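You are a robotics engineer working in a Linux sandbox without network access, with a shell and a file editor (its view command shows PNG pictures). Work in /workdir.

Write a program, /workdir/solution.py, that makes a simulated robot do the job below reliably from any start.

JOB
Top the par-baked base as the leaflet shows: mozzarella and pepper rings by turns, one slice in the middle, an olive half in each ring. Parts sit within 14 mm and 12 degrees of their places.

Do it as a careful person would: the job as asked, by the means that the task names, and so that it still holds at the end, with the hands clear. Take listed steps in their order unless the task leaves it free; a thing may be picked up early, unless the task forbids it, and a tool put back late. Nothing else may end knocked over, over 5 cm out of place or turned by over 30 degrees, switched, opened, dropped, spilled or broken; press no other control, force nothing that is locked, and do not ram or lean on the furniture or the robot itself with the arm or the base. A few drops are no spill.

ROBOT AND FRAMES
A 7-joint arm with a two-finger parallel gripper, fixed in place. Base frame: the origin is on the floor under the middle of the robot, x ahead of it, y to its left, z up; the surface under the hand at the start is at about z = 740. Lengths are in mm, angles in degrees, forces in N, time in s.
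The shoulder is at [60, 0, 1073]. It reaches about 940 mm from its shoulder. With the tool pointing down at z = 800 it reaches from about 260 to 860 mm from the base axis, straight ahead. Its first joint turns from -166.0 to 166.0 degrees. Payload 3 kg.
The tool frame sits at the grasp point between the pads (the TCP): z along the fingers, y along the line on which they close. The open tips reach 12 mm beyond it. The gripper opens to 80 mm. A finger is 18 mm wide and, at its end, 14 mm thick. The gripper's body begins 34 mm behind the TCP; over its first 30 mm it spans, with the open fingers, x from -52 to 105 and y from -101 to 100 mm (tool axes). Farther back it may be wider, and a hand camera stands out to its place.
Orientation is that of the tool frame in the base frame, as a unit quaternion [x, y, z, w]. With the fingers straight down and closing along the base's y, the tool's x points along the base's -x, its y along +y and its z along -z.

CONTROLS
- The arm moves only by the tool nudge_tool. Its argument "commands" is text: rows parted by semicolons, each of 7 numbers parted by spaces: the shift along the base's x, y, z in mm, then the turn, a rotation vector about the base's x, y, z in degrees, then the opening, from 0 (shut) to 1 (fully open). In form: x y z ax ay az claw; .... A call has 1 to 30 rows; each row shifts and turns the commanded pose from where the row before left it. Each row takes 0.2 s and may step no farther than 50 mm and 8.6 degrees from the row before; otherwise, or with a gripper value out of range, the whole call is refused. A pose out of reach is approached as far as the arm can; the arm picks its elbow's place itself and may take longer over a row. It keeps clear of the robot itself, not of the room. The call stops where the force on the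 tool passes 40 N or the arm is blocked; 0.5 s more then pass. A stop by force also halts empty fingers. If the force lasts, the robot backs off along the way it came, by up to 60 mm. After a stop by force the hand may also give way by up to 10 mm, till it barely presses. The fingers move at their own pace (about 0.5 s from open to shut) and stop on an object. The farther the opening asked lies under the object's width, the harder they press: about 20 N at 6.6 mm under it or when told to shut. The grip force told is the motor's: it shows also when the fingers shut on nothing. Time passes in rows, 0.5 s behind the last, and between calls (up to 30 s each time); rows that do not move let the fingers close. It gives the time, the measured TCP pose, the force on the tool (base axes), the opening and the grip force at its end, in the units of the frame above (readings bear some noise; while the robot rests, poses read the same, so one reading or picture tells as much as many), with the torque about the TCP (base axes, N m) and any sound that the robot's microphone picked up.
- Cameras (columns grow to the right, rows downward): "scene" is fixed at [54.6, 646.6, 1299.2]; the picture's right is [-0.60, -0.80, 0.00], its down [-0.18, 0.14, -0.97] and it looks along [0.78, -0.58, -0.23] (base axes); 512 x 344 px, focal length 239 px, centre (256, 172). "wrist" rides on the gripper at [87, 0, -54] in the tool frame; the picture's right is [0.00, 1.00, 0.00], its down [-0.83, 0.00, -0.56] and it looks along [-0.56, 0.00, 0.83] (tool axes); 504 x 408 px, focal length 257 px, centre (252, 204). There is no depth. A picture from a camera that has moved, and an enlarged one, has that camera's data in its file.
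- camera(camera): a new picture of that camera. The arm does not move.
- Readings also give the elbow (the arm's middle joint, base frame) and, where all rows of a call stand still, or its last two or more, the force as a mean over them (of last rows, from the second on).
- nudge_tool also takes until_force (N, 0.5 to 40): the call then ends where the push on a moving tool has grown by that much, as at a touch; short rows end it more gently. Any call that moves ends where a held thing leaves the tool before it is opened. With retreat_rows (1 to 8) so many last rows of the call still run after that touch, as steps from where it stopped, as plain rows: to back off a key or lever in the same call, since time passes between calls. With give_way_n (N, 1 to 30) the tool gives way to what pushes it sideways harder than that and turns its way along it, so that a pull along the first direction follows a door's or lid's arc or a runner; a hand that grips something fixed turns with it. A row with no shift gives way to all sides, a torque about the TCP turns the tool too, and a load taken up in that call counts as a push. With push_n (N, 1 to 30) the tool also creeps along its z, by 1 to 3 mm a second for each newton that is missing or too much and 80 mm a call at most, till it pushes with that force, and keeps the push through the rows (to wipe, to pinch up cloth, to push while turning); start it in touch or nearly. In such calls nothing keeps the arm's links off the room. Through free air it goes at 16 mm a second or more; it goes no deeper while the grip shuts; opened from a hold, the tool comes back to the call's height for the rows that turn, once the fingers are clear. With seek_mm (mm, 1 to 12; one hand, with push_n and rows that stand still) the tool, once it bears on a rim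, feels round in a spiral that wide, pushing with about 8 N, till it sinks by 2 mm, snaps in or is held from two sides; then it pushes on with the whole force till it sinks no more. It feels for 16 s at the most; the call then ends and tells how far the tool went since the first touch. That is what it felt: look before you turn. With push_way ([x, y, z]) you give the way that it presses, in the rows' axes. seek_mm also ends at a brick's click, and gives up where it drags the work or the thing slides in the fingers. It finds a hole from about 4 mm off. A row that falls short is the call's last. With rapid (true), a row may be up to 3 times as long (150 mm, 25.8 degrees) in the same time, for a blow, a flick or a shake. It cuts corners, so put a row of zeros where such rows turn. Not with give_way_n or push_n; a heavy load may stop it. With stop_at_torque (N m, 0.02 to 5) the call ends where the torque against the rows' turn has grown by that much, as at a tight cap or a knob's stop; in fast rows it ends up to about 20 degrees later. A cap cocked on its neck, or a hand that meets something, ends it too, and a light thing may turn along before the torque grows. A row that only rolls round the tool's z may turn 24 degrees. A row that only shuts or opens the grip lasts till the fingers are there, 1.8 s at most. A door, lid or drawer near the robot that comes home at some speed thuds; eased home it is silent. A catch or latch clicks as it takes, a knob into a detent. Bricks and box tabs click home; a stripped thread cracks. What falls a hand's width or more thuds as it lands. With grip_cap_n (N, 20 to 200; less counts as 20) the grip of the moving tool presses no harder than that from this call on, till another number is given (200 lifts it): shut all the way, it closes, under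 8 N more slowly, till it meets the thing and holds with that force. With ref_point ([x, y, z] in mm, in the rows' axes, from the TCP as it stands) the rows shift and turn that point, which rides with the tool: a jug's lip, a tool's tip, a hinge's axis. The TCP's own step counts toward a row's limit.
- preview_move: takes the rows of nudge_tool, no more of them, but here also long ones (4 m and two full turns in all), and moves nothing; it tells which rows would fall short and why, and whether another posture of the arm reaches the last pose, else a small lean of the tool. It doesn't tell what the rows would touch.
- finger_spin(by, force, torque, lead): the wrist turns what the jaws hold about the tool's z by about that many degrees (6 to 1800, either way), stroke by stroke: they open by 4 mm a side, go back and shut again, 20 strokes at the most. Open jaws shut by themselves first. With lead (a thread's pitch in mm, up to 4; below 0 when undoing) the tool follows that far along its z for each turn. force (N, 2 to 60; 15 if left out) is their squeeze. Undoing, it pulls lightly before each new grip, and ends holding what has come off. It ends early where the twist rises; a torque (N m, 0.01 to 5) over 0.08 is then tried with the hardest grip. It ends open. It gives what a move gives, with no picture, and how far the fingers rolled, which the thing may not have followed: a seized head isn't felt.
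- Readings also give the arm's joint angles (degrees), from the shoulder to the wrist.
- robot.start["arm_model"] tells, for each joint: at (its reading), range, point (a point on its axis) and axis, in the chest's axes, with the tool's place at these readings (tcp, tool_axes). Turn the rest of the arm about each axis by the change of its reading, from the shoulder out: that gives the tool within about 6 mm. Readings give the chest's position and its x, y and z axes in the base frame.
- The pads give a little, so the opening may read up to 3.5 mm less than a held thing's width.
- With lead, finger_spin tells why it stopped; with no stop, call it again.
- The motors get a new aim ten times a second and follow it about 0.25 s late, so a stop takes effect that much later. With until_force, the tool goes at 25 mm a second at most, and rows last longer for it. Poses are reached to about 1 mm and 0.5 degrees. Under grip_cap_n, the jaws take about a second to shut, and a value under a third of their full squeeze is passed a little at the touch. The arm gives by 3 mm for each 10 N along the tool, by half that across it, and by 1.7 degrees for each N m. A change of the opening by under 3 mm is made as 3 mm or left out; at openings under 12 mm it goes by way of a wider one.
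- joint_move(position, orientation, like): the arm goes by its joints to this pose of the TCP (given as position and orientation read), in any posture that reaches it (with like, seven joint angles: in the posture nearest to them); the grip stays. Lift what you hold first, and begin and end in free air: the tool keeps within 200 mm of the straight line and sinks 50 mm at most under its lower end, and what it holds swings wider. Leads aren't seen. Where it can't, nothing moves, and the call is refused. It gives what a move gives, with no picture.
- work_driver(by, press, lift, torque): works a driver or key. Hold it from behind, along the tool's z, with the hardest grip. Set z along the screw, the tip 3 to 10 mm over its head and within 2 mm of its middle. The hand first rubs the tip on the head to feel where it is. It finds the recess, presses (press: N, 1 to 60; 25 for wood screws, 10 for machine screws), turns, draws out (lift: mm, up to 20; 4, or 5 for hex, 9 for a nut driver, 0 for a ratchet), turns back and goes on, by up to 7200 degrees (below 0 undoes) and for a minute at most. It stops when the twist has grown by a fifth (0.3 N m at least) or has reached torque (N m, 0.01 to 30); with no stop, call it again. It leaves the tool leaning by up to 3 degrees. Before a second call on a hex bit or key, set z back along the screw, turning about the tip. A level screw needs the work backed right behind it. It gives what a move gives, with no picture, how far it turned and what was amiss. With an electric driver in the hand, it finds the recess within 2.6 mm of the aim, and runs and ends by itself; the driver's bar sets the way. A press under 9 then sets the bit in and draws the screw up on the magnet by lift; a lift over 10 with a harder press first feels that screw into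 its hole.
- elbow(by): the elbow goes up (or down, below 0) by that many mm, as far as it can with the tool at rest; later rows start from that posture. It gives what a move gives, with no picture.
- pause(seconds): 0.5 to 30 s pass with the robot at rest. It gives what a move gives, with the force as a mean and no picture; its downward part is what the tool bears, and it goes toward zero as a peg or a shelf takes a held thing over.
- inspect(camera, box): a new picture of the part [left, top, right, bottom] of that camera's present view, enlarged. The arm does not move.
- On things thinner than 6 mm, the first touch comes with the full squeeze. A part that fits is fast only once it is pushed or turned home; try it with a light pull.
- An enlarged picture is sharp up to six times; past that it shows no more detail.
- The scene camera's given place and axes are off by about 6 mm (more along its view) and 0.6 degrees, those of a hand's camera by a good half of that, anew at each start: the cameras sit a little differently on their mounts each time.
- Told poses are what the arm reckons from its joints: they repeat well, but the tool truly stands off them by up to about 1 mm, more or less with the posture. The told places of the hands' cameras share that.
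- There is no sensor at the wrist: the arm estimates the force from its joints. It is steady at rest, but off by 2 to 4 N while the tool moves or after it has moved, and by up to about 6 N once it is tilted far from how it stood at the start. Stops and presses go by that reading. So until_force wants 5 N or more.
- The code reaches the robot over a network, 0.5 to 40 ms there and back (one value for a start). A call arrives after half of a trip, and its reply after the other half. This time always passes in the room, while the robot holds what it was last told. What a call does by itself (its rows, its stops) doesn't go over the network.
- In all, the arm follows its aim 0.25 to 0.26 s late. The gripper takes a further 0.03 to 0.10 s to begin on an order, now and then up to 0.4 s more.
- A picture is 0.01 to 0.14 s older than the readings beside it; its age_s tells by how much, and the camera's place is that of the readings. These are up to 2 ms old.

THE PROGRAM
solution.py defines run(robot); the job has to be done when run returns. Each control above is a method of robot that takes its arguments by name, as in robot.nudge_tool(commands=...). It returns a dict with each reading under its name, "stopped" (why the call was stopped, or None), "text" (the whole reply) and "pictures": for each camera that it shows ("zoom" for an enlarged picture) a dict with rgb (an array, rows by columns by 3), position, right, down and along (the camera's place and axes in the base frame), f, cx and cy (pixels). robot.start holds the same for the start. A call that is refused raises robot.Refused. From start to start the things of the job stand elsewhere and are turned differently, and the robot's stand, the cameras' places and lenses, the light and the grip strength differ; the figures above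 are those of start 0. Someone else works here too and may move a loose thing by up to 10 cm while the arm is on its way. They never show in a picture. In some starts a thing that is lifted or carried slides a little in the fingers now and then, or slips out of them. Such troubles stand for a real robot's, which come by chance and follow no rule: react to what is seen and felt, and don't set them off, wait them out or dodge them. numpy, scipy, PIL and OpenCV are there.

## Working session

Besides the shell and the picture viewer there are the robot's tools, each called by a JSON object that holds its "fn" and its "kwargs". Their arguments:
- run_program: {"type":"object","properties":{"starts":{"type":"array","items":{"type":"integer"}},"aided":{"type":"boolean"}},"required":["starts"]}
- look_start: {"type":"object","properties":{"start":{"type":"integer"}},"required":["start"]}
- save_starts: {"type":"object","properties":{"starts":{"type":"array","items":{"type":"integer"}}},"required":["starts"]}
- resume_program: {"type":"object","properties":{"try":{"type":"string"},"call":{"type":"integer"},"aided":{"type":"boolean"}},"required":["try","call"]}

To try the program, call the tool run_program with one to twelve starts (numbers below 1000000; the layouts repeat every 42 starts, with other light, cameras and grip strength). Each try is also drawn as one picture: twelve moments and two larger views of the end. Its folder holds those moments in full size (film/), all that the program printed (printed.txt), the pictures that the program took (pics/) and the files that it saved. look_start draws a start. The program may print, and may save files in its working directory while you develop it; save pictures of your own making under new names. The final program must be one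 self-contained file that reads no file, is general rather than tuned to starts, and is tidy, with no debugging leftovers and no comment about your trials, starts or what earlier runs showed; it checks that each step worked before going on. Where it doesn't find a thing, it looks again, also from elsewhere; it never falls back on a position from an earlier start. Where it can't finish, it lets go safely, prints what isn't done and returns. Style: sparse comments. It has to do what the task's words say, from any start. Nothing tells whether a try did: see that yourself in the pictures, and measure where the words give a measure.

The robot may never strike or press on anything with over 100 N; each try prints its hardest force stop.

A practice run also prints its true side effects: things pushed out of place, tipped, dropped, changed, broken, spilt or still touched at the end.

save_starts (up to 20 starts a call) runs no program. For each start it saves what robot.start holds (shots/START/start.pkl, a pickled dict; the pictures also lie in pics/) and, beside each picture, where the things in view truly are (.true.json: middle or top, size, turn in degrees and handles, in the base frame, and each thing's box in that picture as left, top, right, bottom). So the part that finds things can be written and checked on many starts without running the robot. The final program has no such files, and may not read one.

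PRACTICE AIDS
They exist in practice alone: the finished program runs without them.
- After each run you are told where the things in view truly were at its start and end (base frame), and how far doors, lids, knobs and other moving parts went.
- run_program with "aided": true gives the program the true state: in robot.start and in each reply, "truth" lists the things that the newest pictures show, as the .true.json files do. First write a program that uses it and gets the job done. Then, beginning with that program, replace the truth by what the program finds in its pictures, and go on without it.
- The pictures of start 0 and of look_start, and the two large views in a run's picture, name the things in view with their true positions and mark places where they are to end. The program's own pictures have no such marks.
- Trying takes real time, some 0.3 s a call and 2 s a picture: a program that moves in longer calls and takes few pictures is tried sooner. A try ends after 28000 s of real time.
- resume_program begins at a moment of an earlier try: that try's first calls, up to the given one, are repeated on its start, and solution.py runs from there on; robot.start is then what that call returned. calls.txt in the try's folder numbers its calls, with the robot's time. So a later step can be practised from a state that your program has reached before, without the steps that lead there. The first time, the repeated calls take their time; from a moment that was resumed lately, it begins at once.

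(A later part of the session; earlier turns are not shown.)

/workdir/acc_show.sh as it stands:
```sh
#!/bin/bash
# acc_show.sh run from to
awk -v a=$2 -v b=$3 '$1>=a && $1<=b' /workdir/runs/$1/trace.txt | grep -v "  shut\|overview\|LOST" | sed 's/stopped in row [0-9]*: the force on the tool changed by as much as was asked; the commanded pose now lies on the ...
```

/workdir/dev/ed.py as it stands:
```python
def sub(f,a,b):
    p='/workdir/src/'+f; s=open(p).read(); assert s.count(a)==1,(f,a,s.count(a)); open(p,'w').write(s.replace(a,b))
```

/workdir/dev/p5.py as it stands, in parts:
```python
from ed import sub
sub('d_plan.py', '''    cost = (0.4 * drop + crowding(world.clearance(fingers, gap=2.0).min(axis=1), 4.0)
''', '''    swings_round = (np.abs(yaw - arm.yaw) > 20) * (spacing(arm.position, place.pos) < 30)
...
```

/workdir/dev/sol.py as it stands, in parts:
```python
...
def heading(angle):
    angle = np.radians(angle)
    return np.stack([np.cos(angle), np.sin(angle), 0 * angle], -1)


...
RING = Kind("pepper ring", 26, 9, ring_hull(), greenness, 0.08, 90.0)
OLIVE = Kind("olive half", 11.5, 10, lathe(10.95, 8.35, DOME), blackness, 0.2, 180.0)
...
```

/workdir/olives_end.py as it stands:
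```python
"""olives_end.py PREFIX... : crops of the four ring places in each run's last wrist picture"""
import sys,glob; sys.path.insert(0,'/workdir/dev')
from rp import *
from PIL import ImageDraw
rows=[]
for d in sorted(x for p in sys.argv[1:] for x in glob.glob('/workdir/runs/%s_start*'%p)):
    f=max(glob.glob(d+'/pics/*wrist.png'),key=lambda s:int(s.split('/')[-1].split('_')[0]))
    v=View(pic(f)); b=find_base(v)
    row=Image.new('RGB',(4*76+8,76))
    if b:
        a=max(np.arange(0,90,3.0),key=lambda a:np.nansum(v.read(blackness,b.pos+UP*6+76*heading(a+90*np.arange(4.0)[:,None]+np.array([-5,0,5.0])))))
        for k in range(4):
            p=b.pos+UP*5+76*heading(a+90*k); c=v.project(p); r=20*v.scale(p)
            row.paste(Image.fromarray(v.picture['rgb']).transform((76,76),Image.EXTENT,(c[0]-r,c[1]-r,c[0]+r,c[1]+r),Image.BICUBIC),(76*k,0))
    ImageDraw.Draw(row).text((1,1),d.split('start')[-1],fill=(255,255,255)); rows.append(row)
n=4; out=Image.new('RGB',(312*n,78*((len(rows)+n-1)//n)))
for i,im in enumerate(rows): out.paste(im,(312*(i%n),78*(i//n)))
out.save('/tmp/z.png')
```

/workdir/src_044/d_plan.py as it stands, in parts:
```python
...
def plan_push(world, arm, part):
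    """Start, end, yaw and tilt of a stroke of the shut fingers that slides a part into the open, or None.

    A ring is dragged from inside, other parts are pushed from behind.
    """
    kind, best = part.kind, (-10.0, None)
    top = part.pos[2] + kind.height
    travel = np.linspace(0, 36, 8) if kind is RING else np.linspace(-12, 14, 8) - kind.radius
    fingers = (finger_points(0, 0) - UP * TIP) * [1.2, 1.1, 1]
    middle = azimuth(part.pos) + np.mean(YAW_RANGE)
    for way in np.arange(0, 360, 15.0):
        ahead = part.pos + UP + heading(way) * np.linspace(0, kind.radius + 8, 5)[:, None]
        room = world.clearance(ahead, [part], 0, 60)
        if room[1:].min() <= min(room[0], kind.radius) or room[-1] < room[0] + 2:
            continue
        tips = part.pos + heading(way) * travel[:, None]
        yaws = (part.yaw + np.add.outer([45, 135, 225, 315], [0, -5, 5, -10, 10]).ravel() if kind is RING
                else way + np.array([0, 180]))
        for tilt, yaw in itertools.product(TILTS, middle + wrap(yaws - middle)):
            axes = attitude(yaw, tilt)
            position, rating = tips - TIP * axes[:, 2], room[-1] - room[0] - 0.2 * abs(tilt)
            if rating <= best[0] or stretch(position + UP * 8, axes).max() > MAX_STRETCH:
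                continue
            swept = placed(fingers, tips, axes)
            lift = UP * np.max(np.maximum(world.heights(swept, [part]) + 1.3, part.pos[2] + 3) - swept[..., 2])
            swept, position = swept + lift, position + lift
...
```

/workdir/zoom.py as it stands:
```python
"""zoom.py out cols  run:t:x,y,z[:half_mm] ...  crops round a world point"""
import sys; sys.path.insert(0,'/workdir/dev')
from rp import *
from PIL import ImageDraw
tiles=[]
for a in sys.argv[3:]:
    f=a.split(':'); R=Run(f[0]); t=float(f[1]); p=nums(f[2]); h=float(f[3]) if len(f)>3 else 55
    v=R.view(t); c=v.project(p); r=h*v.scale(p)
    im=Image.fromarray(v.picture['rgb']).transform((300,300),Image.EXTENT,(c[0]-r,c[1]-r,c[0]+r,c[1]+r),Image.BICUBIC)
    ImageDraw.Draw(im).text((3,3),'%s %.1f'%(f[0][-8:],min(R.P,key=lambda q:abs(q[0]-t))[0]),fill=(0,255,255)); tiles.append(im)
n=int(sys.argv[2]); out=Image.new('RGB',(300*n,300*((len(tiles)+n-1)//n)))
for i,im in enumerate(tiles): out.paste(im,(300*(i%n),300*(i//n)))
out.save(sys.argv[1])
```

{"fn": "run_program", "kwargs": {"starts": [96,99,103,110,113,116,121,128]}}

```text
start 96: the program ran to its end; ended at 563 s after 408 calls; force stops 0; side effects: none; picture: runs/046_start96/film.png
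truly, at the start (base frame, mm): mozzarella slice middle [622.0, 228.0, 749.0], turned -43.0 degrees; mozzarella slice middle [661.0, 309.0, 749.0], turned 55.0 degrees; mozzarella slice middle [707.0, 231.0, 749.0], turned 11.0 degrees; mozzarella slice middle [747.0, 312.0, 749.0], turned 173.0 degrees; mozzarella slice middle [792.0, 234.0, 749.0], turned -160.0 degrees; green pepper ring middle [800.0, -249.0, 748.0], turned 46.0 degrees; green pepper ring middle [803.0, -329.0, 748.0], turned 94.0 degrees; green pepper ring middle [720.0, -252.0, 748.0], turned 27.0 degrees; green pepper ring middle [723.0, -332.0, 748.0], turned 19.0 degrees; black tray middle [705.0, 271.0, 745.0], turned -88.0 degrees
truly, at the end (base frame, mm): mozzarella slice middle [766.0, -75.0, 764.0], turned -100.0 degrees; mozzarella slice middle [713.0, -24.0, 764.0], turned 35.0 degrees; mozzarella slice middle [765.0, 35.0, 764.0], turned -61.0 degrees; mozzarella slice middle [659.0, -75.0, 764.0], turned 169.0 degrees; mozzarella slice middle [663.0, 30.0, 764.0], turned 155.0 degrees; green pepper ring middle [710.0, 56.0, 763.0], turned 91.0 degrees; green pepper ring middle [788.0, -20.0, 763.0], turned 91.0 degrees; green pepper ring middle [714.0, -90.0, 763.0], turned 92.0 degrees; green pepper ring middle [637.0, -21.0, 763.0], turned 1.0 degrees; black olive half middle [712.0, -90.0, 764.0], turned 89.0 degrees; black olive half middle [709.0, 56.0, 764.0], turned -89.0 degrees; black olive half middle [787.0, -20.0, 764.0], turned 90.0 degrees; black olive half middle [635.0, -24.0, 764.0], turned 89.0 degrees; par-baked base middle [712.0, -20.0, 759.0], turned -90.0 degrees; round serving board middle [712.0, -20.0, 746.0], turned -90.0 degrees

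start 99: the program ran to its end; ended at 519 s after 373 calls; force stops 0; side effects: none; picture: runs/046_start99/film.png
truly, at the start (base frame, mm): mozzarella slice middle [578.0, 225.0, 749.0], turned -43.0 degrees; mozzarella slice middle [618.0, 307.0, 749.0], turned 55.0 degrees; mozzarella slice middle [663.0, 228.0, 749.0], turned 11.0 degrees; mozzarella slice middle [704.0, 310.0, 749.0], turned 173.0 degrees; mozzarella slice middle [748.0, 231.0, 749.0], turned -160.0 degrees; green pepper ring middle [778.0, -234.0, 748.0], turned 95.0 degrees; green pepper ring middle [780.0, -333.0, 748.0], turned -148.0 degrees; green pepper ring middle [686.0, -242.0, 748.0], turned 24.0 degrees; green pepper ring middle [683.0, -322.0, 748.0], turned 15.0 degrees; black olive half middle [622.0, -246.0, 749.0], turned 177.0 degrees; black olive half middle [629.0, -398.0, 745.0], turned 117.0 degrees; black olive half middle [558.0, -268.0, 749.0], turned -135.0 degrees; black olive half middle [522.0, -345.0, 745.0], turned -122.0 degrees; par-baked base middle [662.0, -20.0, 759.0], turned -90.0 degrees; round serving board middle [662.0, -20.0, 746.0], turned -90.0 degrees
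truly, at the end (base frame, mm): mozzarella slice middle [715.0, -74.0, 764.0], turned -100.0 degrees; mozzarella slice middle [715.0, 33.0, 764.0], turned 34.0 degrees; mozzarella slice middle [661.0, -20.0, 764.0], turned -3.0 degrees; mozzarella slice middle [608.0, -75.0, 764.0], turned 150.0 degrees; mozzarella slice middle [608.0, 31.0, 764.0], turned 140.0 degrees; green pepper ring middle [736.0, -21.0, 763.0], turned 90.0 degrees; green pepper ring middle [664.0, -94.0, 763.0], turned 90.0 degrees; green pepper ring middle [586.0, -20.0, 763.0], turned 0.0 degrees; green pepper ring middle [664.0, 59.0, 763.0], turned 90.0 degrees; black olive half middle [661.0, 58.0, 764.0], turned -89.0 degrees; black olive half middle [735.0, -23.0, 764.0], turned 90.0 degrees; black olive half middle [584.0, -20.0, 764.0], turned -91.0 degrees; black olive half middle [662.0, -96.0, 764.0], turned -90.0 degrees; par-baked base middle [662.0, -20.0, 759.0], turned -90.0 degrees; round serving board middle [662.0, -20.0, 746.0], turned -90.0 degrees; black tray middle [662.0, 268.0, 745.0], turned -88.0 degrees

start 103: the program ran to its end; ended at 949 s after 609 calls; force stops 0; side effects: none; picture: runs/046_start103/film.png
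truly, at the start (base frame, mm): mozzarella slice middle [613.0, 165.0, 749.0], turned 109.0 degrees; mozzarella slice middle [665.0, 251.0, 749.0], turned 59.0 degrees; mozzarella slice middle [716.0, 175.0, 749.0], turned 15.0 degrees; mozzarella slice middle [751.0, 259.0, 749.0], turned 177.0 degrees; mozzarella slice middle [801.0, 184.0, 749.0], turned -156.0 degrees; green pepper ring middle [819.0, -304.0, 748.0], turned 44.0 degrees; green pepper ring middle [833.0, -405.0, 748.0], turned -19.0 degrees; green pepper ring middle [739.0, -304.0, 748.0], turned 26.0 degrees; green pepper ring middle [739.0, -384.0, 748.0], turned 17.0 degrees; black olive half middle [676.0, -309.0, 749.0], turned 178.0 degrees; black olive half middle [676.0, -379.0, 749.0], turned 168.0 degrees; black olive half middle [634.0, -309.0, 749.0], turned 167.0 degrees; black olive half middle [641.0, -420.0, 749.0], turned -65.0 degrees
truly, at the end (base frame, mm): mozzarella slice middle [765.0, -125.0, 764.0], turned 64.0 degrees; mozzarella slice middle [766.0, -18.0, 764.0], turned 43.0 degrees; mozzarella slice middle [658.0, -17.0, 764.0], turned -37.0 degrees; mozzarella slice middle [658.0, -125.0, 764.0], turned 161.0 degrees; mozzarella slice middle [713.0, -71.0, 764.0], turned 178.0 degrees; green pepper ring middle [635.0, -71.0, 763.0], turned 180.0 degrees; green pepper ring middle [786.0, -70.0, 763.0], turned 0.0 degrees; green pepper ring middle [712.0, -146.0, 763.0], turned -1.0 degrees; green pepper ring middle [713.0, 6.0, 763.0], turned 90.0 degrees; black olive half middle [634.0, -70.0, 764.0], turned -91.0 degrees; black olive half middle [712.0, 5.0, 764.0], turned -90.0 degrees; black olive half middle [785.0, -70.0, 764.0], turned -90.0 degrees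; black olive half middle [711.0, -146.0, 764.0], turned -85.0 degrees; par-baked base middle [712.0, -70.0, 759.0], turned -90.0 degrees; round serving board middle [712.0, -70.0, 746.0], turned -90.0 degrees

start 110: the program ran to its end; ended at 472 s after 327 calls; force stops 0; side effects: none; picture: runs/046_start110/film.png
truly, at the start (base frame, mm): mozzarella slice middle [629.0, 165.0, 749.0], turned -44.0 degrees; mozzarella slice middle [670.0, 245.0, 749.0], turned 54.0 degrees; mozzarella slice middle [714.0, 166.0, 749.0], turned 10.0 degrees; mozzarella slice middle [756.0, 246.0, 749.0], turned 172.0 degrees; mozzarella slice middle [799.0, 167.0, 749.0], turned -161.0 degrees; green pepper ring middle [806.0, -294.0, 748.0], turned 44.0 degrees; green pepper ring middle [806.0, -374.0, 748.0], turned 92.0 degrees; green pepper ring middle [726.0, -294.0, 748.0], turned 25.0 degrees; green pepper ring middle [726.0, -374.0, 748.0], turned 17.0 degrees; black tray middle [713.0, 206.0, 745.0], turned -89.0 degrees
truly, at the end (base frame, mm): mozzarella slice middle [764.0, -19.0, 764.0], turned -52.0 degrees; mozzarella slice middle [712.0, -71.0, 764.0], turned 27.0 degrees; mozzarella slice middle [765.0, -124.0, 764.0], turned -41.0 degrees; mozzarella slice middle [657.0, -125.0, 764.0], turned 157.0 degrees; mozzarella slice middle [658.0, -17.0, 764.0], turned -147.0 degrees; green pepper ring middle [789.0, -70.0, 763.0], turned 0.0 degrees; green pepper ring middle [713.0, -147.0, 763.0], turned 1.0 degrees; green pepper ring middle [713.0, 5.0, 763.0], turned 91.0 degrees; green pepper ring middle [637.0, -70.0, 763.0], turned 0.0 degrees; black olive half middle [714.0, 6.0, 764.0], turned -89.0 degrees; black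 olive half middle [790.0, -71.0, 764.0], turned 91.0 degrees; black olive half middle [638.0, -71.0, 764.0], turned 87.0 degrees; black olive half middle [715.0, -147.0, 764.0], turned -91.0 degrees; par-baked base middle [712.0, -70.0, 759.0], turned -90.0 degrees; round serving board middle [712.0, -70.0, 746.0], turned -90.0 degrees; black tray middle [713.0, 206.0, 745.0], turned -89.0 degrees

start 113: the program ran to its end; ended at 542 s after 394 calls; force stops 0; side effects: none; picture: runs/046_start113/film.png
truly, at the start (base frame, mm): mozzarella slice middle [577.0, 170.0, 749.0], turned -45.0 degrees; mozzarella slice middle [619.0, 250.0, 749.0], turned 53.0 degrees; mozzarella slice middle [662.0, 170.0, 749.0], turned 9.0 degrees; mozzarella slice middle [705.0, 250.0, 749.0], turned 171.0 degrees; mozzarella slice middle [747.0, 170.0, 749.0], turned -162.0 degrees; green pepper ring middle [755.0, -292.0, 748.0], turned 48.0 degrees; green pepper ring middle [760.0, -372.0, 748.0], turned 95.0 degrees; green pepper ring middle [675.0, -297.0, 748.0], turned 29.0 degrees; green pepper ring middle [680.0, -377.0, 748.0], turned 20.0 degrees; black olive half middle [613.0, -306.0, 749.0], turned -179.0 degrees; black olive half middle [605.0, -449.0, 745.0], turned 126.0 degrees; black olive half middle [562.0, -330.0, 749.0], turned -128.0 degrees; black olive half middle [575.0, -378.0, 749.0], turned 169.0 degrees
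truly, at the end (base frame, mm): mozzarella slice middle [608.0, -18.0, 764.0], turned -97.0 degrees; mozzarella slice middle [716.0, -17.0, 764.0], turned 37.0 degrees; mozzarella slice middle [714.0, -125.0, 764.0], turned -43.0 degrees; mozzarella slice middle [663.0, -70.0, 764.0], turned 93.0 degrees; mozzarella slice middle [610.0, -124.0, 764.0], turned -169.0 degrees; green pepper ring middle [589.0, -67.0, 763.0], turned 90.0 degrees; green pepper ring middle [661.0, -147.0, 763.0], turned 90.0 degrees; green pepper ring middle [662.0, 6.0, 763.0], turned 90.0 degrees; green pepper ring middle [737.0, -70.0, 763.0], turned 0.0 degrees; black olive half middle [661.0, 6.0, 764.0], turned -90.0 degrees; black olive half middle [660.0, -148.0, 764.0], turned 90.0 degrees; black olive half middle [736.0, -69.0, 764.0], turned -89.0 degrees; black olive half middle [588.0, -68.0, 764.0], turned -92.0 degrees; par-baked base middle [662.0, -70.0, 759.0], turned -90.0 degrees; round serving board middle [662.0, -70.0, 746.0], turned -90.0 degrees; black tray middle [662.0, 210.0, 745.0], turned -90.0 degrees

start 116: the program ran to its end; ended at 663 s after 449 calls; force stops 0; side effects: none; picture: runs/046_start116/film.png
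truly, at the start (base frame, mm): mozzarella slice middle [647.0, 309.0, 749.0], turned -41.0 degrees; mozzarella slice middle [683.0, 392.0, 749.0], turned 57.0 degrees; mozzarella slice middle [731.0, 315.0, 749.0], turned 13.0 degrees; mozzarella slice middle [795.0, 396.0, 749.0], turned 106.0 degrees; mozzarella slice middle [816.0, 321.0, 749.0], turned -158.0 degrees; green pepper ring middle [802.0, -150.0, 748.0], turned 45.0 degrees; green pepper ring middle [823.0, -251.0, 748.0], turned -19.0 degrees; green pepper ring middle [722.0, -150.0, 748.0], turned 26.0 degrees; green pepper ring middle [716.0, -242.0, 748.0], turned -81.0 degrees; black olive half middle [659.0, -155.0, 749.0], turned 178.0 degrees; black olive half middle [652.0, -296.0, 745.0], turned 144.0 degrees; black olive half middle [598.0, -193.0, 749.0], turned -118.0 degrees; black olive half middle [625.0, -244.0, 749.0], turned -175.0 degrees
truly, at the end (base frame, mm): mozzarella slice middle [766.0, 27.0, 764.0], turned -101.0 degrees; mozzarella slice middle [659.0, 134.0, 764.0], turned 57.0 degrees; mozzarella slice middle [658.0, 26.0, 764.0], turned -12.0 degrees; mozzarella slice middle [767.0, 135.0, 764.0], turned -11.0 degrees; mozzarella slice middle [712.0, 80.0, 764.0], turned 37.0 degrees; green pepper ring middle [713.0, 157.0, 763.0], turned 90.0 degrees; green pepper ring middle [789.0, 80.0, 763.0], turned 0.0 degrees; green pepper ring middle [711.0, 3.0, 763.0], turned 0.0 degrees; green pepper ring middle [637.0, 81.0, 763.0], turned -90.0 degrees; black olive half middle [790.0, 80.0, 764.0], turned -91.0 degrees; black olive half middle [712.0, 3.0, 764.0], turned 91.0 degrees; black olive half middle [637.0, 79.0, 764.0], turned -93.0 degrees; black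 olive half middle [714.0, 157.0, 764.0], turned -91.0 degrees; par-baked base middle [712.0, 80.0, 759.0], turned -90.0 degrees; round serving board middle [712.0, 80.0, 746.0], turned -90.0 degrees; white tray middle [717.0, -190.0, 745.0], turned -90.0 degrees

start 121: the program ran to its end; ended at 405 s after 297 calls; force stops 0; side effects: none; picture: runs/046_start121/film.png
truly, at the start (base frame, mm): mozzarella slice middle [590.0, 199.0, 749.0], turned -40.0 degrees; mozzarella slice middle [603.0, 277.0, 749.0], turned -70.0 degrees; mozzarella slice middle [674.0, 207.0, 749.0], turned 14.0 degrees; mozzarella slice middle [710.0, 290.0, 749.0], turned 176.0 degrees; mozzarella slice middle [747.0, 220.0, 749.0], turned -2.0 degrees; green pepper ring middle [752.0, -250.0, 748.0], turned 45.0 degrees; green pepper ring middle [752.0, -330.0, 748.0], turned 92.0 degrees; green pepper ring middle [672.0, -250.0, 748.0], turned 26.0 degrees; green pepper ring middle [672.0, -330.0, 748.0], turned 17.0 degrees; black olive half middle [609.0, -255.0, 749.0], turned 178.0 degrees; black olive half middle [578.0, -216.0, 749.0], turned -95.0 degrees; par-baked base middle [662.0, -20.0, 759.0], turned -90.0 degrees; black tray middle [671.0, 247.0, 745.0], turned -85.0 degrees; round serving board middle [662.0, -20.0, 746.0], turned -90.0 degrees
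truly, at the end (base frame, mm): mozzarella slice middle [664.0, -21.0, 764.0], turned -54.0 degrees; mozzarella slice middle [716.0, 33.0, 764.0], turned -93.0 degrees; mozzarella slice middle [609.0, 33.0, 764.0], turned -46.0 degrees; mozzarella slice middle [716.0, -74.0, 764.0], turned 117.0 degrees; mozzarella slice middle [610.0, -74.0, 764.0], turned -16.0 degrees; green pepper ring middle [664.0, 56.0, 763.0], turned 91.0 degrees; green pepper ring middle [588.0, -21.0, 763.0], turned 90.0 degrees; green pepper ring middle [663.0, -96.0, 763.0], turned 0.0 degrees; green pepper ring middle [738.0, -21.0, 763.0], turned 0.0 degrees; black olive half middle [665.0, 56.0, 764.0], turned -89.0 degrees; black olive half middle [664.0, -98.0, 764.0], turned 85.0 degrees; black olive half middle [740.0, -21.0, 764.0], turned -88.0 degrees; black olive half middle [589.0, -21.0, 764.0], turned 91.0 degrees; par-baked base middle [662.0, -20.0, 759.0], turned -90.0 degrees; round serving board middle [662.0, -20.0, 746.0], turned -90.0 degrees; black tray middle [671.0, 247.0, 745.0], turned -85.0 degrees

start 128: the program ran to its end; ended at 495 s after 370 calls; force stops 0; side effects: none; picture: runs/046_start128/film.png
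truly, at the start (base frame, mm): mozzarella slice middle [620.0, 199.0, 749.0], turned -116.0 degrees; mozzarella slice middle [671.0, 285.0, 749.0], turned 60.0 degrees; mozzarella slice middle [722.0, 210.0, 749.0], turned 16.0 degrees; mozzarella slice middle [756.0, 294.0, 749.0], turned 178.0 degrees; mozzarella slice middle [807.0, 220.0, 749.0], turned -155.0 degrees; green pepper ring middle [802.0, -250.0, 748.0], turned 44.0 degrees; green pepper ring middle [802.0, -330.0, 748.0], turned 92.0 degrees; green pepper ring middle [722.0, -250.0, 748.0], turned 26.0 degrees; green pepper ring middle [722.0, -330.0, 748.0], turned 17.0 degrees; black olive half middle [654.0, -270.0, 749.0], turned 59.0 degrees; black olive half middle [659.0, -325.0, 749.0], turned 168.0 degrees; black olive half middle [621.0, -213.0, 749.0], turned -154.0 degrees; black olive half middle [608.0, -344.0, 749.0], turned -73.0 degrees; par-baked base middle [712.0, -20.0, 759.0], turned -90.0 degrees; round serving board middle [712.0, -20.0, 746.0], turned -90.0 degrees; white tray middle [717.0, -290.0, 745.0], turned -90.0 degrees
truly, at the end (base frame, mm): mozzarella slice middle [766.0, 32.0, 764.0], turned -124.0 degrees; mozzarella slice middle [657.0, 32.0, 764.0], turned 34.0 degrees; mozzarella slice middle [712.0, -21.0, 764.0], turned 9.0 degrees; mozzarella slice middle [657.0, -76.0, 764.0], turned 170.0 degrees; mozzarella slice middle [765.0, -76.0, 764.0], turned 152.0 degrees; green pepper ring middle [787.0, -21.0, 763.0], turned 90.0 degrees; green pepper ring middle [713.0, -96.0, 763.0], turned 0.0 degrees; green pepper ring middle [712.0, 55.0, 763.0], turned 90.0 degrees; green pepper ring middle [640.0, -26.0, 763.0], turned 0.0 degrees; black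 olive half middle [787.0, -20.0, 764.0], turned 91.0 degrees; black olive half middle [710.0, 55.0, 764.0], turned -90.0 degrees; black olive half middle [712.0, -98.0, 764.0], turned -93.0 degrees; black olive half middle [638.0, -24.0, 764.0], turned -92.0 degrees; par-baked base middle [712.0, -20.0, 759.0], turned -90.0 degrees; round serving board middle [712.0, -20.0, 746.0], turned -90.0 degrees
```

```bash
cd /workdir; for d in runs/046_*; do echo "$d acc=$(grep -c ACCID $d/trace.txt) lost=$(grep -c LOST $d/trace.txt) roll=$(grep -c roll $d/trace.txt) $(cat $d/printed.txt)"; done; python3 olives_end.py 046; grep -E "ACCID|examine|roll|push|slide|search|LOST|hover failed|pick |put " runs/046_start103/trace.txt | sed -e 's/ half//; s/pepper //; s/mozzarella //; s/  */ /g; s/\[0\. 0\. 0\.\]//; s/(array.*//; s/now.*//' | cut -c1-105 | awk '$1>200' | head -90
```

```text
runs/046_start103 acc=5 lost=5 roll=0 
runs/046_start110 acc=3 lost=3 roll=0 
runs/046_start113 acc=4 lost=4 roll=0 
runs/046_start116 acc=3 lost=4 roll=0 
runs/046_start121 acc=2 lost=2 roll=0 
runs/046_start128 acc=3 lost=3 roll=0 
runs/046_start96 acc=6 lost=7 roll=0 
runs/046_start99 acc=5 lost=5 roll=0 
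207.0 put [657.9 -16.9 759. ] drop 2.5 yaw -23 [ 0. 0.1 -0.4]
217.3 pick ring [ 738.7 -305.5 744. ] yaw 25 m1.00 grip -20/0 w58/42.0 c0.1 
222.2 ACCIDENT ring near [ 745. -191. 794.] row 4/13
228.6 LOST
239.4 pick ring [ 738.7 -385.2 744. ] yaw 17 m1.00 grip -28/0 w58/42.0 c0.3 
250.5 put [711.8 5. 759. ] drop 10.0 yaw 45 [-0.2 0.1 -0.1]
260.4 pick ring [ 819.3 -304.9 744. ] yaw 44 m1.00 grip -1/10 w58/42.0 c1.3 
273.3 put [635.2 -70.5 759. ] drop 8.5 yaw 135 [-0.5 -0.7 0. ]
282.7 push ring [ 832. -406.3 744. ] 
305.7 pick ring [ 809.1 -387.2 744. ] yaw -16 m1.00 grip 119/-30 w58/42.0 c1.5 
318.4 put [787.2 -71.5 759. ] drop 8.5 yaw 135 [-0.1 0.7 0.3]
321.8 search ring
375.4 search ring
398.0 examine ring [ 743.8 -207.3 761. ] [-0.1 0.51 0. ] -> [ 744.6 -200.7 755.6] [-0.24 0.96 0. ] m0.97/
404.6 push ring [ 745.1 -200.4 755.6] 
427.2 examine ring [ 745. -201.3 755.6] [-0.24 0.96 0. ] -> [ 744.8 -201.8 755.2] [-0.22 0.92 0. ] m0.94/
433.8 push ring [ 745. -201.1 755.2] 
455.8 examine ring [ 745.3 -202.1 755.2] [-0.22 0.92 0. ] -> [ 745.3 -202.6 755. ] [-0.21 0.89 0. ] m0.96
460.4 pick ring [ 745.3 -202.4 755. ] yaw 136 m1.00 [-0.21 0.89 0. ] grip 91/10 w58/42.0 c8.6 
483.9 examine ring [ 744.2 -203.1 755. ] [-0.21 0.89 0. ] -> [ 744.4 -203. 754.7] [-0.19 0.88 0. ] m0.94/
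486.6 push ring [ 744.2 -202.8 754.7] 
512.2 examine ring [ 744.7 -203.7 754.7] [-0.19 0.88 0. ] -> [ 744.8 -203.7 754.7] [-0.16 0.85 0. ] m0.97
514.5 push ring [ 744.5 -204.6 754.7] 
539.9 examine ring [ 745.1 -203.9 754.7] [-0.16 0.85 0. ] -> [ 745.1 -204.4 754.5] [-0.14 0.85 0. ] m0.96
545.8 pick ring [ 744.7 -204.4 754.5] yaw 223 m1.00 [-0.14 0.85 0. ] grip 88/-25 w58/42.0 c11.4 
567.6 examine ring [ 744.2 -203.8 754.5] [-0.14 0.85 0. ] -> [ 744.3 -203.4 754.8] [-0.18 0.86 0. ] m0.93
572.2 push ring [ 743.8 -203.3 754.8] 
596.1 examine ring [ 744.9 -203.4 754.8] [-0.18 0.86 0. ] -> [ 744.7 -204.1 754.9] [-0.15 0.85 0. ] m0.96
600.9 push ring [ 744.1 -203.9 754.9] 
626.5 examine ring [ 744.7 -204.1 754.9] [-0.15 0.85 0. ] -> [ 744.9 -204.8 754. ] [-0.14 0.82 0. ] m0.98
631.5 push ring [ 745.7 -205.2 754. ] 
656.4 examine ring [ 745.4 -205.3 754. ] [-0.14 0.82 0. ] -> [ 745.3 -205.6 753.9] [-0.14 0.8 0. ] m0.94/
659.3 push ring [ 744.8 -206.1 753.9] 
685.5 examine ring [ 745.6 -205.6 753.9] [-0.14 0.8 0. ] -> [ 745.7 -205.9 754.4] [-0.13 0.79 0. ] m0.98/
690.3 push ring [ 745.2 -206.3 754.4] 
715.9 examine ring [ 746.3 -206.1 754.4] [-0.13 0.79 0. ] -> [ 746.3 -207.3 753.8] [-0.12 0.76 0. ] m0.98
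721.2 pick ring [ 746.2 -207.3 753.8] yaw 399 m0.98 [-0.12 0.76 0. ] grip 84/10 w58/42.0 c11.9 
730.7 put [ 711.1 -147.1 759. ] drop 7.0 yaw 45 [ 0.7 0.8 -0. ]
740.2 pick olive [ 674.4 -309.7 744. ] yaw -2 m1.00 grip -2/0 w28/13.8 c0.0 
745.1 ACCIDENT olive near [ 711. -153. 795.] row 6/14
751.8 LOST
767.6 examine olive [ 710.7 -147.6 759. ]  -> [ 710.7 -147.8 758.5] [-0.05 0.03 0. ] m0.93/1.00 sw-0.0
779.6 pick ring [ 709.7 -145.6 759. ] yaw 87 m1.00 grip -48/-25 w58/42.0 c2.2 
784.3 ACCIDENT ring near [ 709. -183. 796.] row 3/14
790.9 LOST
800.6 pick olive [ 710.6 -148.5 759. ] yaw 226 m1.00 grip 84/0 w30/15.8 c1.7 
810.1 put [ 712.5 -314.9 744. ] drop 2.5 yaw 83 [-0.2 0.2 0. ]
828.7 examine ring [ 715.5 -184.3 766.9]  -> [ 716.3 -187. 766.6] [ 0.01 -0.34 0. ] m0.92/1.00 sw0.4
833.9 pick ring [ 715.8 -187.5 766.6] yaw 109 m1.00 [ 0.01 -0.34 0. ] grip 64/-20 w58/42.0 c2.2 
842.2 put [ 710.9 -146.6 759. ] drop 8.5 yaw 45 [-0.2 0.7 -0.5]
852.3 pick olive [ 674.7 -380. 744. ] yaw -13 m1.00 grip -13/0 w28/13.8 c0.0 
863.5 put [712.2 5. 759. ] drop 10.0 yaw 80 [-0.4 -0.2 -0. ]
873.7 pick olive [ 632.9 -309.8 744. ] yaw -14 m1.00 grip -14/0 w28/13.8 c0.0 
884.5 put [785.3 -71.1 759. ] drop 10.0 yaw 89 [-0.3 -0.4 0.1]
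902.4 examine olive [ 711.3 -318.4 744. ]  -> [ 711.9 -318.1 743.3] [-0. -0.03 0. ] m1.00/1.00 sw0.2
907.3 pick olive [ 711. -318.2 744. ] yaw 226 m1.00 grip 46/0 w28/13.8 c0.2 
917.9 put [634.4 -71.8 759. ] drop 10.0 yaw 90 [-0.4 0. 0.2]
927.1 pick olive [ 639.9 -421.3 744. ] yaw -67 m0.94 grip 98/0 w28/14.2 c0.9 
937.5 put [ 710.7 -147.3 759. ] drop 10.0 yaw 80 [ 0.2 -0.3 -0.2]
```

View /tmp/z.png

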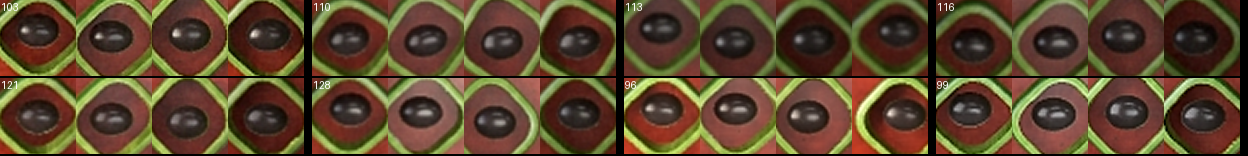

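```bash
cd /workdir; ./acc_show.sh 046_start103 395 490 170;  ./acc_show.sh 046_start103 538 560 170; ./acc_show.sh 046_start103 714 733 170; python3 zoom.py /tmp/z.png 4 046_start103:391:745,-202,758:60 046_start103:394.5:745,-202,758:60 046_start103:398:745,-202,758:60 046_start103:404:745,-202,758:60 046_start103:407:745,-202,758:60 046_start103:460.4:745,-202,758:60 046_start103:466:745,-202,758:60 046_start103:545.8:745,-202,758:60; grep -n " 39[0-9]\.[0-9] s\| 38[0-9]\.[0-9] s\| 228\.[0-9] s" runs/046_start103/calls.txt | tr '\n' ';'; head -3 runs/046_start103/trace.txt | cut -c1-150
```

```text
398.0 examine ring [ 743.8 -207.3 761. ] [-0.1 0.51 0. ] -> [ 744.6 -200.7 755.6] [-0.24 0.96 0. ] m0.97/1.00 sw0.5
404.6 push ring [ 745.1 -200.4 755.6] (([ 745.5, -204.6, 778. ]), ([ 754.8, -239.4, 778. ]), '-84/-20')
412.3 STOP [ 746.8 -203.4 787. ] [ 745.8 -204.9 778. ] [-0.2, -0.1, 0.3]
427.2 examine ring [ 745. -201.3 755.6] [-0.24 0.96 0. ] -> [ 744.8 -201.8 755.2] [-0.22 0.92 0. ] m0.94/1.00 sw0.5
433.8 push ring [ 745. -201.1 755.2] (([ 745.4, -205.3, 778. ]), ([ 754.7, -240.1, 778. ]), '-85/-20')
441.9 STOP [ 745.2 -206.7 784.9] [ 745. -206.2 778. ] [-0.5, -0.6, 1.1]
455.8 examine ring [ 745.3 -202.1 755.2] [-0.22 0.92 0. ] -> [ 745.3 -202.6 755. ] [-0.21 0.89 0. ] m0.96/1.00 sw0.5
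460.4 pick ring [ 745.3 -202.4 755. ] yaw 136 m1.00 [-0.21 0.89 0. ] grip 91/10 w58/42.0 c8.6 now [-0. 0.1] 1.00/1.00
467.0 hand [12. -1.4 24.3] yaw 14.4 m0.06/0.73 sw-0.0 False w41.9 F0.0
483.9 examine ring [ 744.2 -203.1 755. ] [-0.21 0.89 0. ] -> [ 744.4 -203. 754.7] [-0.19 0.88 0. ] m0.94/1.00 sw0.6
486.6 push ring [ 744.2 -202.8 754.7] (([ 744.6, -207.9, 777.2]), ([ 753.9, -242.7, 777.2]), '-86/-25')
539.9 examine ring [ 745.1 -203.9 754.7] [-0.16 0.85 0. ] -> [ 745.1 -204.4 754.5] [-0.14 0.85 0. ] m0.96/1.00 sw0.5
545.8 pick ring [ 744.7 -204.4 754.5] yaw 223 m1.00 [-0.14 0.85 0. ] grip 88/-25 w58/42.0 c11.4 now [-0.2 -0.6] 1.00/1.00
550.1 STOP stopped in row 2: the held thing left the tool; the commanded pose is now the measured one [ 743.9 -211.3 781.9] [ 744.3 -212. 793.9] [0.7, 1.5, -2.5]
551.1 hand [-5.2 4.1 12.4] yaw -4.6 m0.27/0.64 sw-0.0 False w40.9 F0.1
715.9 examine ring [ 746.3 -206.1 754.4] [-0.13 0.79 0. ] -> [ 746.3 -207.3 753.8] [-0.12 0.76 0. ] m0.98/1.00 sw0.5
721.2 pick ring [ 746.2 -207.3 753.8] yaw 399 m0.98 [-0.12 0.76 0. ] grip 84/10 w58/42.0 c11.9 now [-0.2 0.1] 0.98/1.00
726.2 hand [-10.2 2. 15.3] yaw -11.2 m0.30/0.58 sw0.8 True w43.1 F8.7
728.4 hand [-9.3 2.8 15.7] yaw -19.2 m0.44/0.67 sw0.6 True w43.1 F8.4
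730.7 put [ 711.1 -147.1 759. ] drop 7.0 yaw 45 [ 0.7 0.8 -0. ]
152:152 228.6 s nudge_tool;153:153 228.6 s camera;243:243 383.8 s nudge_tool;244:244 383.9 s camera;245:245 390.8 s nudge_tool;246:246 390.8 s camera;247:247 394.4 s nudge_tool;248:248 394.4 s camera;249:249 398.0 s nudge_tool;250:250 398.0 s camera; 26.6 mount [ 0.4 -1.8 -0.2 -0.2 -0.3 -0.2] base [711.2 -71.  759. ] facing -0.4 [5, 4, 4] 2
 57.6    STOP stopped in row 17: the force on the tool changed by as much as was asked; the commanded pose now lies on the row's line, as far along as
 60.0    STOP stopped in row 4: the force on the tool changed by as much as was asked; the commanded pose now lies on the row's line, as far along as 
```

View /tmp/z.png

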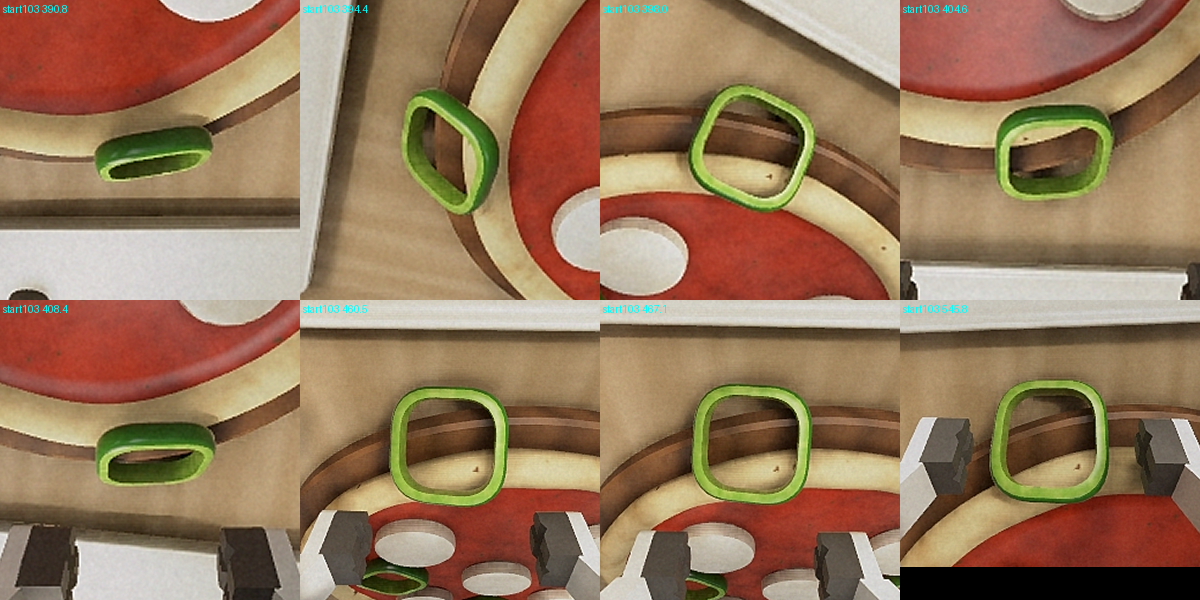

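```bash
cd /workdir/dev; cat > e1.py <<'EOF'
from ed import sub
sub('d_plan.py','''    A ring is dragged from inside, other parts are pushed from behind.
    """
    kind, best = part.kind, (-10.0, None)
    top = part.pos[2] + kind.height
    travel = np.linspace(0, 36, 8) if kind is RING else np.linspace(-12, 14, 8) - kind.radius
''','''    A ring is dragged from inside; other parts, and a ring that leans steeply, are pushed from behind.
    """
    kind, best = part.kind, (-10.0, None)
    steep = kind is not OLIVE and np.linalg.norm(part.slope) > 0.5
    dragged = kind is RING and not steep
    travel = np.linspace(0, 36, 8) if dragged else np.linspace(-12, 36 if steep else 14, 8) - kind.radius
''')
sub('d_plan.py','''        tips = part.pos + heading(way) * travel[:, None]
''','''        tips = part.pos + heading(way) * travel[:, None]
        top = part.pos[2] + kind.height - steep * 0.4 * kind.radius * heading(way) @ part.slope
''')
sub('d_plan.py','''.ravel() if kind is RING
''','''.ravel() if dragged
''')
EOF
python3 e1.py; python3 build.py dev
```

```text
(no output)
```

{"fn": "resume_program", "kwargs": {"try": "046_start103", "call": 244}}

```text
start 103: the program ran to its end; ended at 870 s after 267 calls; force stops 0; side effects: none; picture: runs/047_start103/film.png
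truly, at the start (base frame, mm): mozzarella slice middle [613.0, 165.0, 749.0], turned 109.0 degrees; mozzarella slice middle [665.0, 251.0, 749.0], turned 59.0 degrees; mozzarella slice middle [716.0, 175.0, 749.0], turned 15.0 degrees; mozzarella slice middle [751.0, 259.0, 749.0], turned 177.0 degrees; mozzarella slice middle [801.0, 184.0, 749.0], turned -156.0 degrees; green pepper ring middle [819.0, -304.0, 748.0], turned 44.0 degrees; green pepper ring middle [833.0, -405.0, 748.0], turned -19.0 degrees; green pepper ring middle [739.0, -304.0, 748.0], turned 26.0 degrees; green pepper ring middle [739.0, -384.0, 748.0], turned 17.0 degrees; black olive half middle [676.0, -309.0, 749.0], turned 178.0 degrees; black olive half middle [676.0, -379.0, 749.0], turned 168.0 degrees; black olive half middle [634.0, -309.0, 749.0], turned 167.0 degrees; black olive half middle [641.0, -420.0, 749.0], turned -65.0 degrees
truly, at the end (base frame, mm): mozzarella slice middle [765.0, -125.0, 764.0], turned 63.0 degrees; mozzarella slice middle [766.0, -18.0, 764.0], turned 43.0 degrees; mozzarella slice middle [658.0, -17.0, 764.0], turned -38.0 degrees; mozzarella slice middle [657.0, -125.0, 764.0], turned 161.0 degrees; mozzarella slice middle [713.0, -71.0, 764.0], turned 178.0 degrees; green pepper ring middle [635.0, -71.0, 763.0], turned 180.0 degrees; green pepper ring middle [786.0, -70.0, 763.0], turned 0.0 degrees; green pepper ring middle [711.0, -148.0, 763.0], turned 90.0 degrees; green pepper ring middle [713.0, 6.0, 763.0], turned 90.0 degrees; black olive half middle [786.0, -71.0, 764.0], turned -90.0 degrees; black olive half middle [711.0, 6.0, 764.0], turned -89.0 degrees; black olive half middle [635.0, -71.0, 764.0], turned -92.0 degrees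; black olive half middle [711.0, -147.0, 764.0], turned -86.0 degrees; par-baked base middle [712.0, -70.0, 759.0], turned -90.0 degrees; round serving board middle [712.0, -70.0, 746.0], turned -90.0 degrees
```

```bash
cd /workdir; ./acc_show.sh 047_start103 395 2000 150 | grep -v "hand\|->.*yaw" | head -50
```

```text
407.5 new ring [784.7 -71.1 759. ] [0. 0. 0.] m1.00 sw0.9 9
407.5 new ring [711.9 5.3 759. ] [0. 0. 0.] m1.00 sw0.9 9
407.5 new ring [634. -72. 759.] [0. 0. 0.] m1.00 sw0.9 9
407.5 new slice [ 764.4 -126.3 759. ] [0. 0. 0.] m0.89 sw-0.1 9
407.5 new slice [712.2 -71.9 759. ] [0. 0. 0.] m1.00 sw0.1 9
407.5 new slice [765.3 -19. 759. ] [0. 0. 0.] m0.94 sw-0.2 9
407.5 new slice [656.9 -18.4 759. ] [0. 0. 0.] m0.98 sw0.1 9
407.5 new slice [ 656.9 -125.9 759. ] [0. 0. 0.] m1.00 sw0.0 9
407.5 new olive [ 675.2 -379.2 744. ] [0. 0. 0.] m0.91 sw-0.0 9
407.5 new olive [ 633.2 -309.6 744. ] [0. 0. 0.] m0.94 sw0.1 9
407.5 new olive [ 674.9 -309.5 744. ] [0. 0. 0.] m1.00 sw0.0 9
407.5 new olive [ 639.9 -420.9 744. ] [0. 0. 0.] m0.91 sw0.0 9
407.5 new ring [784.8 -71.1 759. ] [0. 0. 0.] m1.00 sw0.9 9
407.5 new ring [711.9 5.3 759. ] [0. 0. 0.] m1.00 sw0.9 9
407.5 new ring [633.9 -71.9 759. ] [0. 0. 0.] m1.00 sw0.9 9
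407.5 new slice [ 764.4 -126.3 759. ] [0. 0. 0.] m0.86 sw-0.1 9
407.5 new slice [712.2 -71.9 759. ] [0. 0. 0.] m1.00 sw0.1 9
407.5 new slice [765.2 -19. 759. ] [0. 0. 0.] m0.94 sw-0.2 9
407.5 new slice [656.9 -18.4 759. ] [0. 0. 0.] m0.98 sw0.1 9
407.5 new slice [ 656.9 -125.9 759. ] [0. 0. 0.] m1.00 sw-0.0 9
407.5 new olive [ 675.1 -379.2 744. ] [0. 0. 0.] m0.92 sw-0.0 9
407.5 new olive [ 633.1 -309.6 744. ] [0. 0. 0.] m0.94 sw0.1 9
407.5 new olive [ 674.9 -309.6 744. ] [0. 0. 0.] m1.00 sw0.0 9
407.5 new olive [ 639.9 -420.9 744. ] [0. 0. 0.] m0.91 sw0.0 9
407.5 mount [-0.1 -1.2 -0.2 -0.1 -0.2 -0.3] base [711.4 -70.9 759. ] facing -0.2 [5, 3, 4] 2
432.9 STOP [ 722.6 -294.6 756.2] [ 722.5 -294.7 748.3] [-1.6, 0.4, 2.0]
435.8 STOP [ 723.1 -294.7 756.2] [ 722.5 -294.7 748.3] [-3.1, 1.3, 0.7]
436.7 height [-0.1 -0.1]
437.9 search ring
487.3 search ring
495.9 new ring [ 743.3 -207.6 761. ] [-0.1 0.51 0. ] m0.73 sw0.0 9
510.2 examine ring [ 743.3 -207.6 761. ] [-0.1 0.51 0. ] -> [ 744.7 -200.7 756.3] [-0.25 0.97 0. ] m0.94/1.00 sw0.5
516.9 push ring [ 744.5 -200.3 756.3] (([ 734.7, -163.6, 780.6]), ([ 747.1, -210. , 780.6]), '-75/0')
520.8 gone ring [ 744.5 -200.3 756.3] m0.38 False False
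520.8 search ring
533.6 new ring [ 743.2 -207.5 761. ] [-0.1 0.51 0. ] m0.78 sw-0.2 9
548.6 examine ring [ 743.2 -207.5 761. ] [-0.1 0.51 0. ] -> [ 744.8 -200.6 756.3] [-0.24 0.96 0. ] m0.96/1.00 sw0.5
555.3 push ring [ 744.8 -200.6 756.3] (([ 734.9, -163.9, 780.6]), ([ 747.4, -210.2, 780.6]), '-75/0')
558.7 gone ring [ 744.8 -200.6 756.3] m0.12 True False
558.7 search ring
572.3 new ring [ 743. -207.5 761. ] [-0.1 0.51 0. ] m0.77 sw-0.2 9
587.7 examine ring [ 743. -207.5 761. ] [-0.1 0.51 0. ] -> [ 744.9 -200.6 755.9] [-0.25 0.96 0. ] m0.94/1.00 sw0.6
597.4 pick ring [ 744.9 -200.5 755.9] yaw 45 m0.98 [-0.25 0.96 0. ] grip -90/-40 w58/42.0 c7.3 now [-0.3 0.4] 0.97/1.00
617.7 examine ring [ 743.3 -200.9 755.9] [-0.25 0.96 0. ] -> [ 743.7 -201.5 755.7] [-0.21 0.96 0. ] m0.93/1.00 sw0.5
624.4 push ring [ 743.2 -202.1 755.7] (([ 733.3, -165.4, 780.6]), ([ 745.8, -211.8, 780.6]), '-75/0')
627.6 gone ring [ 743.2 -202.1 755.7] m0.34 False False
627.6 search ring
640.5 new ring [ 741.6 -208.7 761. ] [-0.1 0.51 0. ] m0.75 sw-0.0 9
654.1 examine ring [ 741.6 -208.7 761. ] [-0.1 0.51 0. ] -> [ 743.4 -201.7 756.2] [-0.21 0.95 0. ] m0.97/1.00 sw0.5
660.9 push ring [ 743.8 -201.4 756.2] (([ 733.9, -164.7, 780.6]), ([ 746.4, -211.1, 780.6]), '-75/0')
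```

```bash
cd /workdir; awk '$1>595 && $1<612' runs/047_start103/trace.txt | cut -c1-200; awk '$1>660' runs/047_start103/trace.txt | grep -E "pick pepper|shut w4|hand|push|STOP" | cut -c1-180 | head -20; python3 zoom.py /tmp/z.png 4 047_start103:595:745,-202,758:60 047_start103:597.4:745,-202,758:60 047_start103:604:745,-202,758:60 047_start103:607:745,-202,758:60; grep -n "mount" runs/047_start103/trace.txt | cut -c1-20; awk '$2>508 && $2<518' runs/047_start103/calls.txt | tr '\n' ';'
```

```text
597.4 pick pepper ring [ 744.9 -200.5  755.9] yaw 45 m0.98 [-0.25  0.96  0.  ] grip -90/-40 w58/42.0 c7.3 now [-0.3  0.4] 0.97/1.00
601.1   shut w42.5 F0.2
602.1   shut w42.5 F0.0
603.0   shut w42.5 F0.0
605.3   hand [-18.   -0.5  21.3] yaw 16.5 m0.41/0.80 sw-1.0 False w42.5 F0.0
660.9 push pepper ring [ 743.8 -201.4  756.2] (array([ 733.9, -164.7,  780.6]), array([ 746.4, -211.1,  780.6]), '-75/0')
703.1 pick pepper ring [ 743.4 -201.3  755.7] yaw 46 m0.97 [-0.22  0.94  0.  ] grip -89/-40 w58/42.0 c8.0 now [-0.1  0.3] 0.98/1.00
706.6   shut w42.5 F0.1
707.6   shut w42.5 F0.1
708.5   shut w42.5 F0.0
710.8   hand [-20.4  -1.4  19.3] yaw -34.0 m0.20/0.75 sw0.0 False w42.5 F0.1
729.4 push pepper ring [ 741.8 -202.4  755.8] (array([ 731.9, -165.7,  780.6]), array([ 744.4, -212.1,  780.6]), '-75/0')
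765.2 pick pepper ring [ 745.4 -214.6  749.9] yaw 146 m1.00 [-0.1   0.57  0.  ] grip -79/-30 w58/42.0 c0.5 now [-0.8  0. ] 0.77/1.00
769.0   shut w43.4 F10.1
770.4   hand [-7.9 -1.3 15.7] yaw 6.5 m0.58/0.69 sw0.8 True w43.4 F10.7
772.4   hand [-7.2 -2.8 15.6] yaw 2.4 m0.45/0.66 sw0.8 True w43.4 F10.1
788.6   hand [ 0.5 -1.7 14.2] yaw 0.6 m0.53/0.56 sw0.2 True w15.8 F13.3
792.3   hand [ 1.2  0.6 14.2] yaw -0.1 m0.47/0.47 sw0.2 True w15.8 F13.5
810.3   hand [-1.2 -1.9 14.2] yaw 2.5 m0.56/0.58 sw0.2 True w15.8 F12.6
813.5   hand [-1.   0.5 14.2] yaw 1.1 m0.45/0.48 sw0.3 True w15.8 F13.1
831.9   hand [ 0.4 -1.4 14.7] yaw -0.4 m0.52/0.52 sw0.1 True w15.8 F12.3
835.6   hand [ 1.5  0.8 14.7] yaw 11.1 m0.45/0.45 sw0.1 True w15.8 F11.3
852.8   hand [ 0.1  0.6 14.4] yaw 12.7 m0.45/0.45 sw-0.0 True w15.8 F12.9
855.6   hand [ 0.1  0.2 14.4] yaw 10.9 m0.45/0.45 sw0.1 True w15.8 F13.2
37:407.5 mount [-0.1
297 510.2 s nudge_tool;298 510.2 s camera;299 516.9 s nudge_tool;300 517.0 s camera;
```

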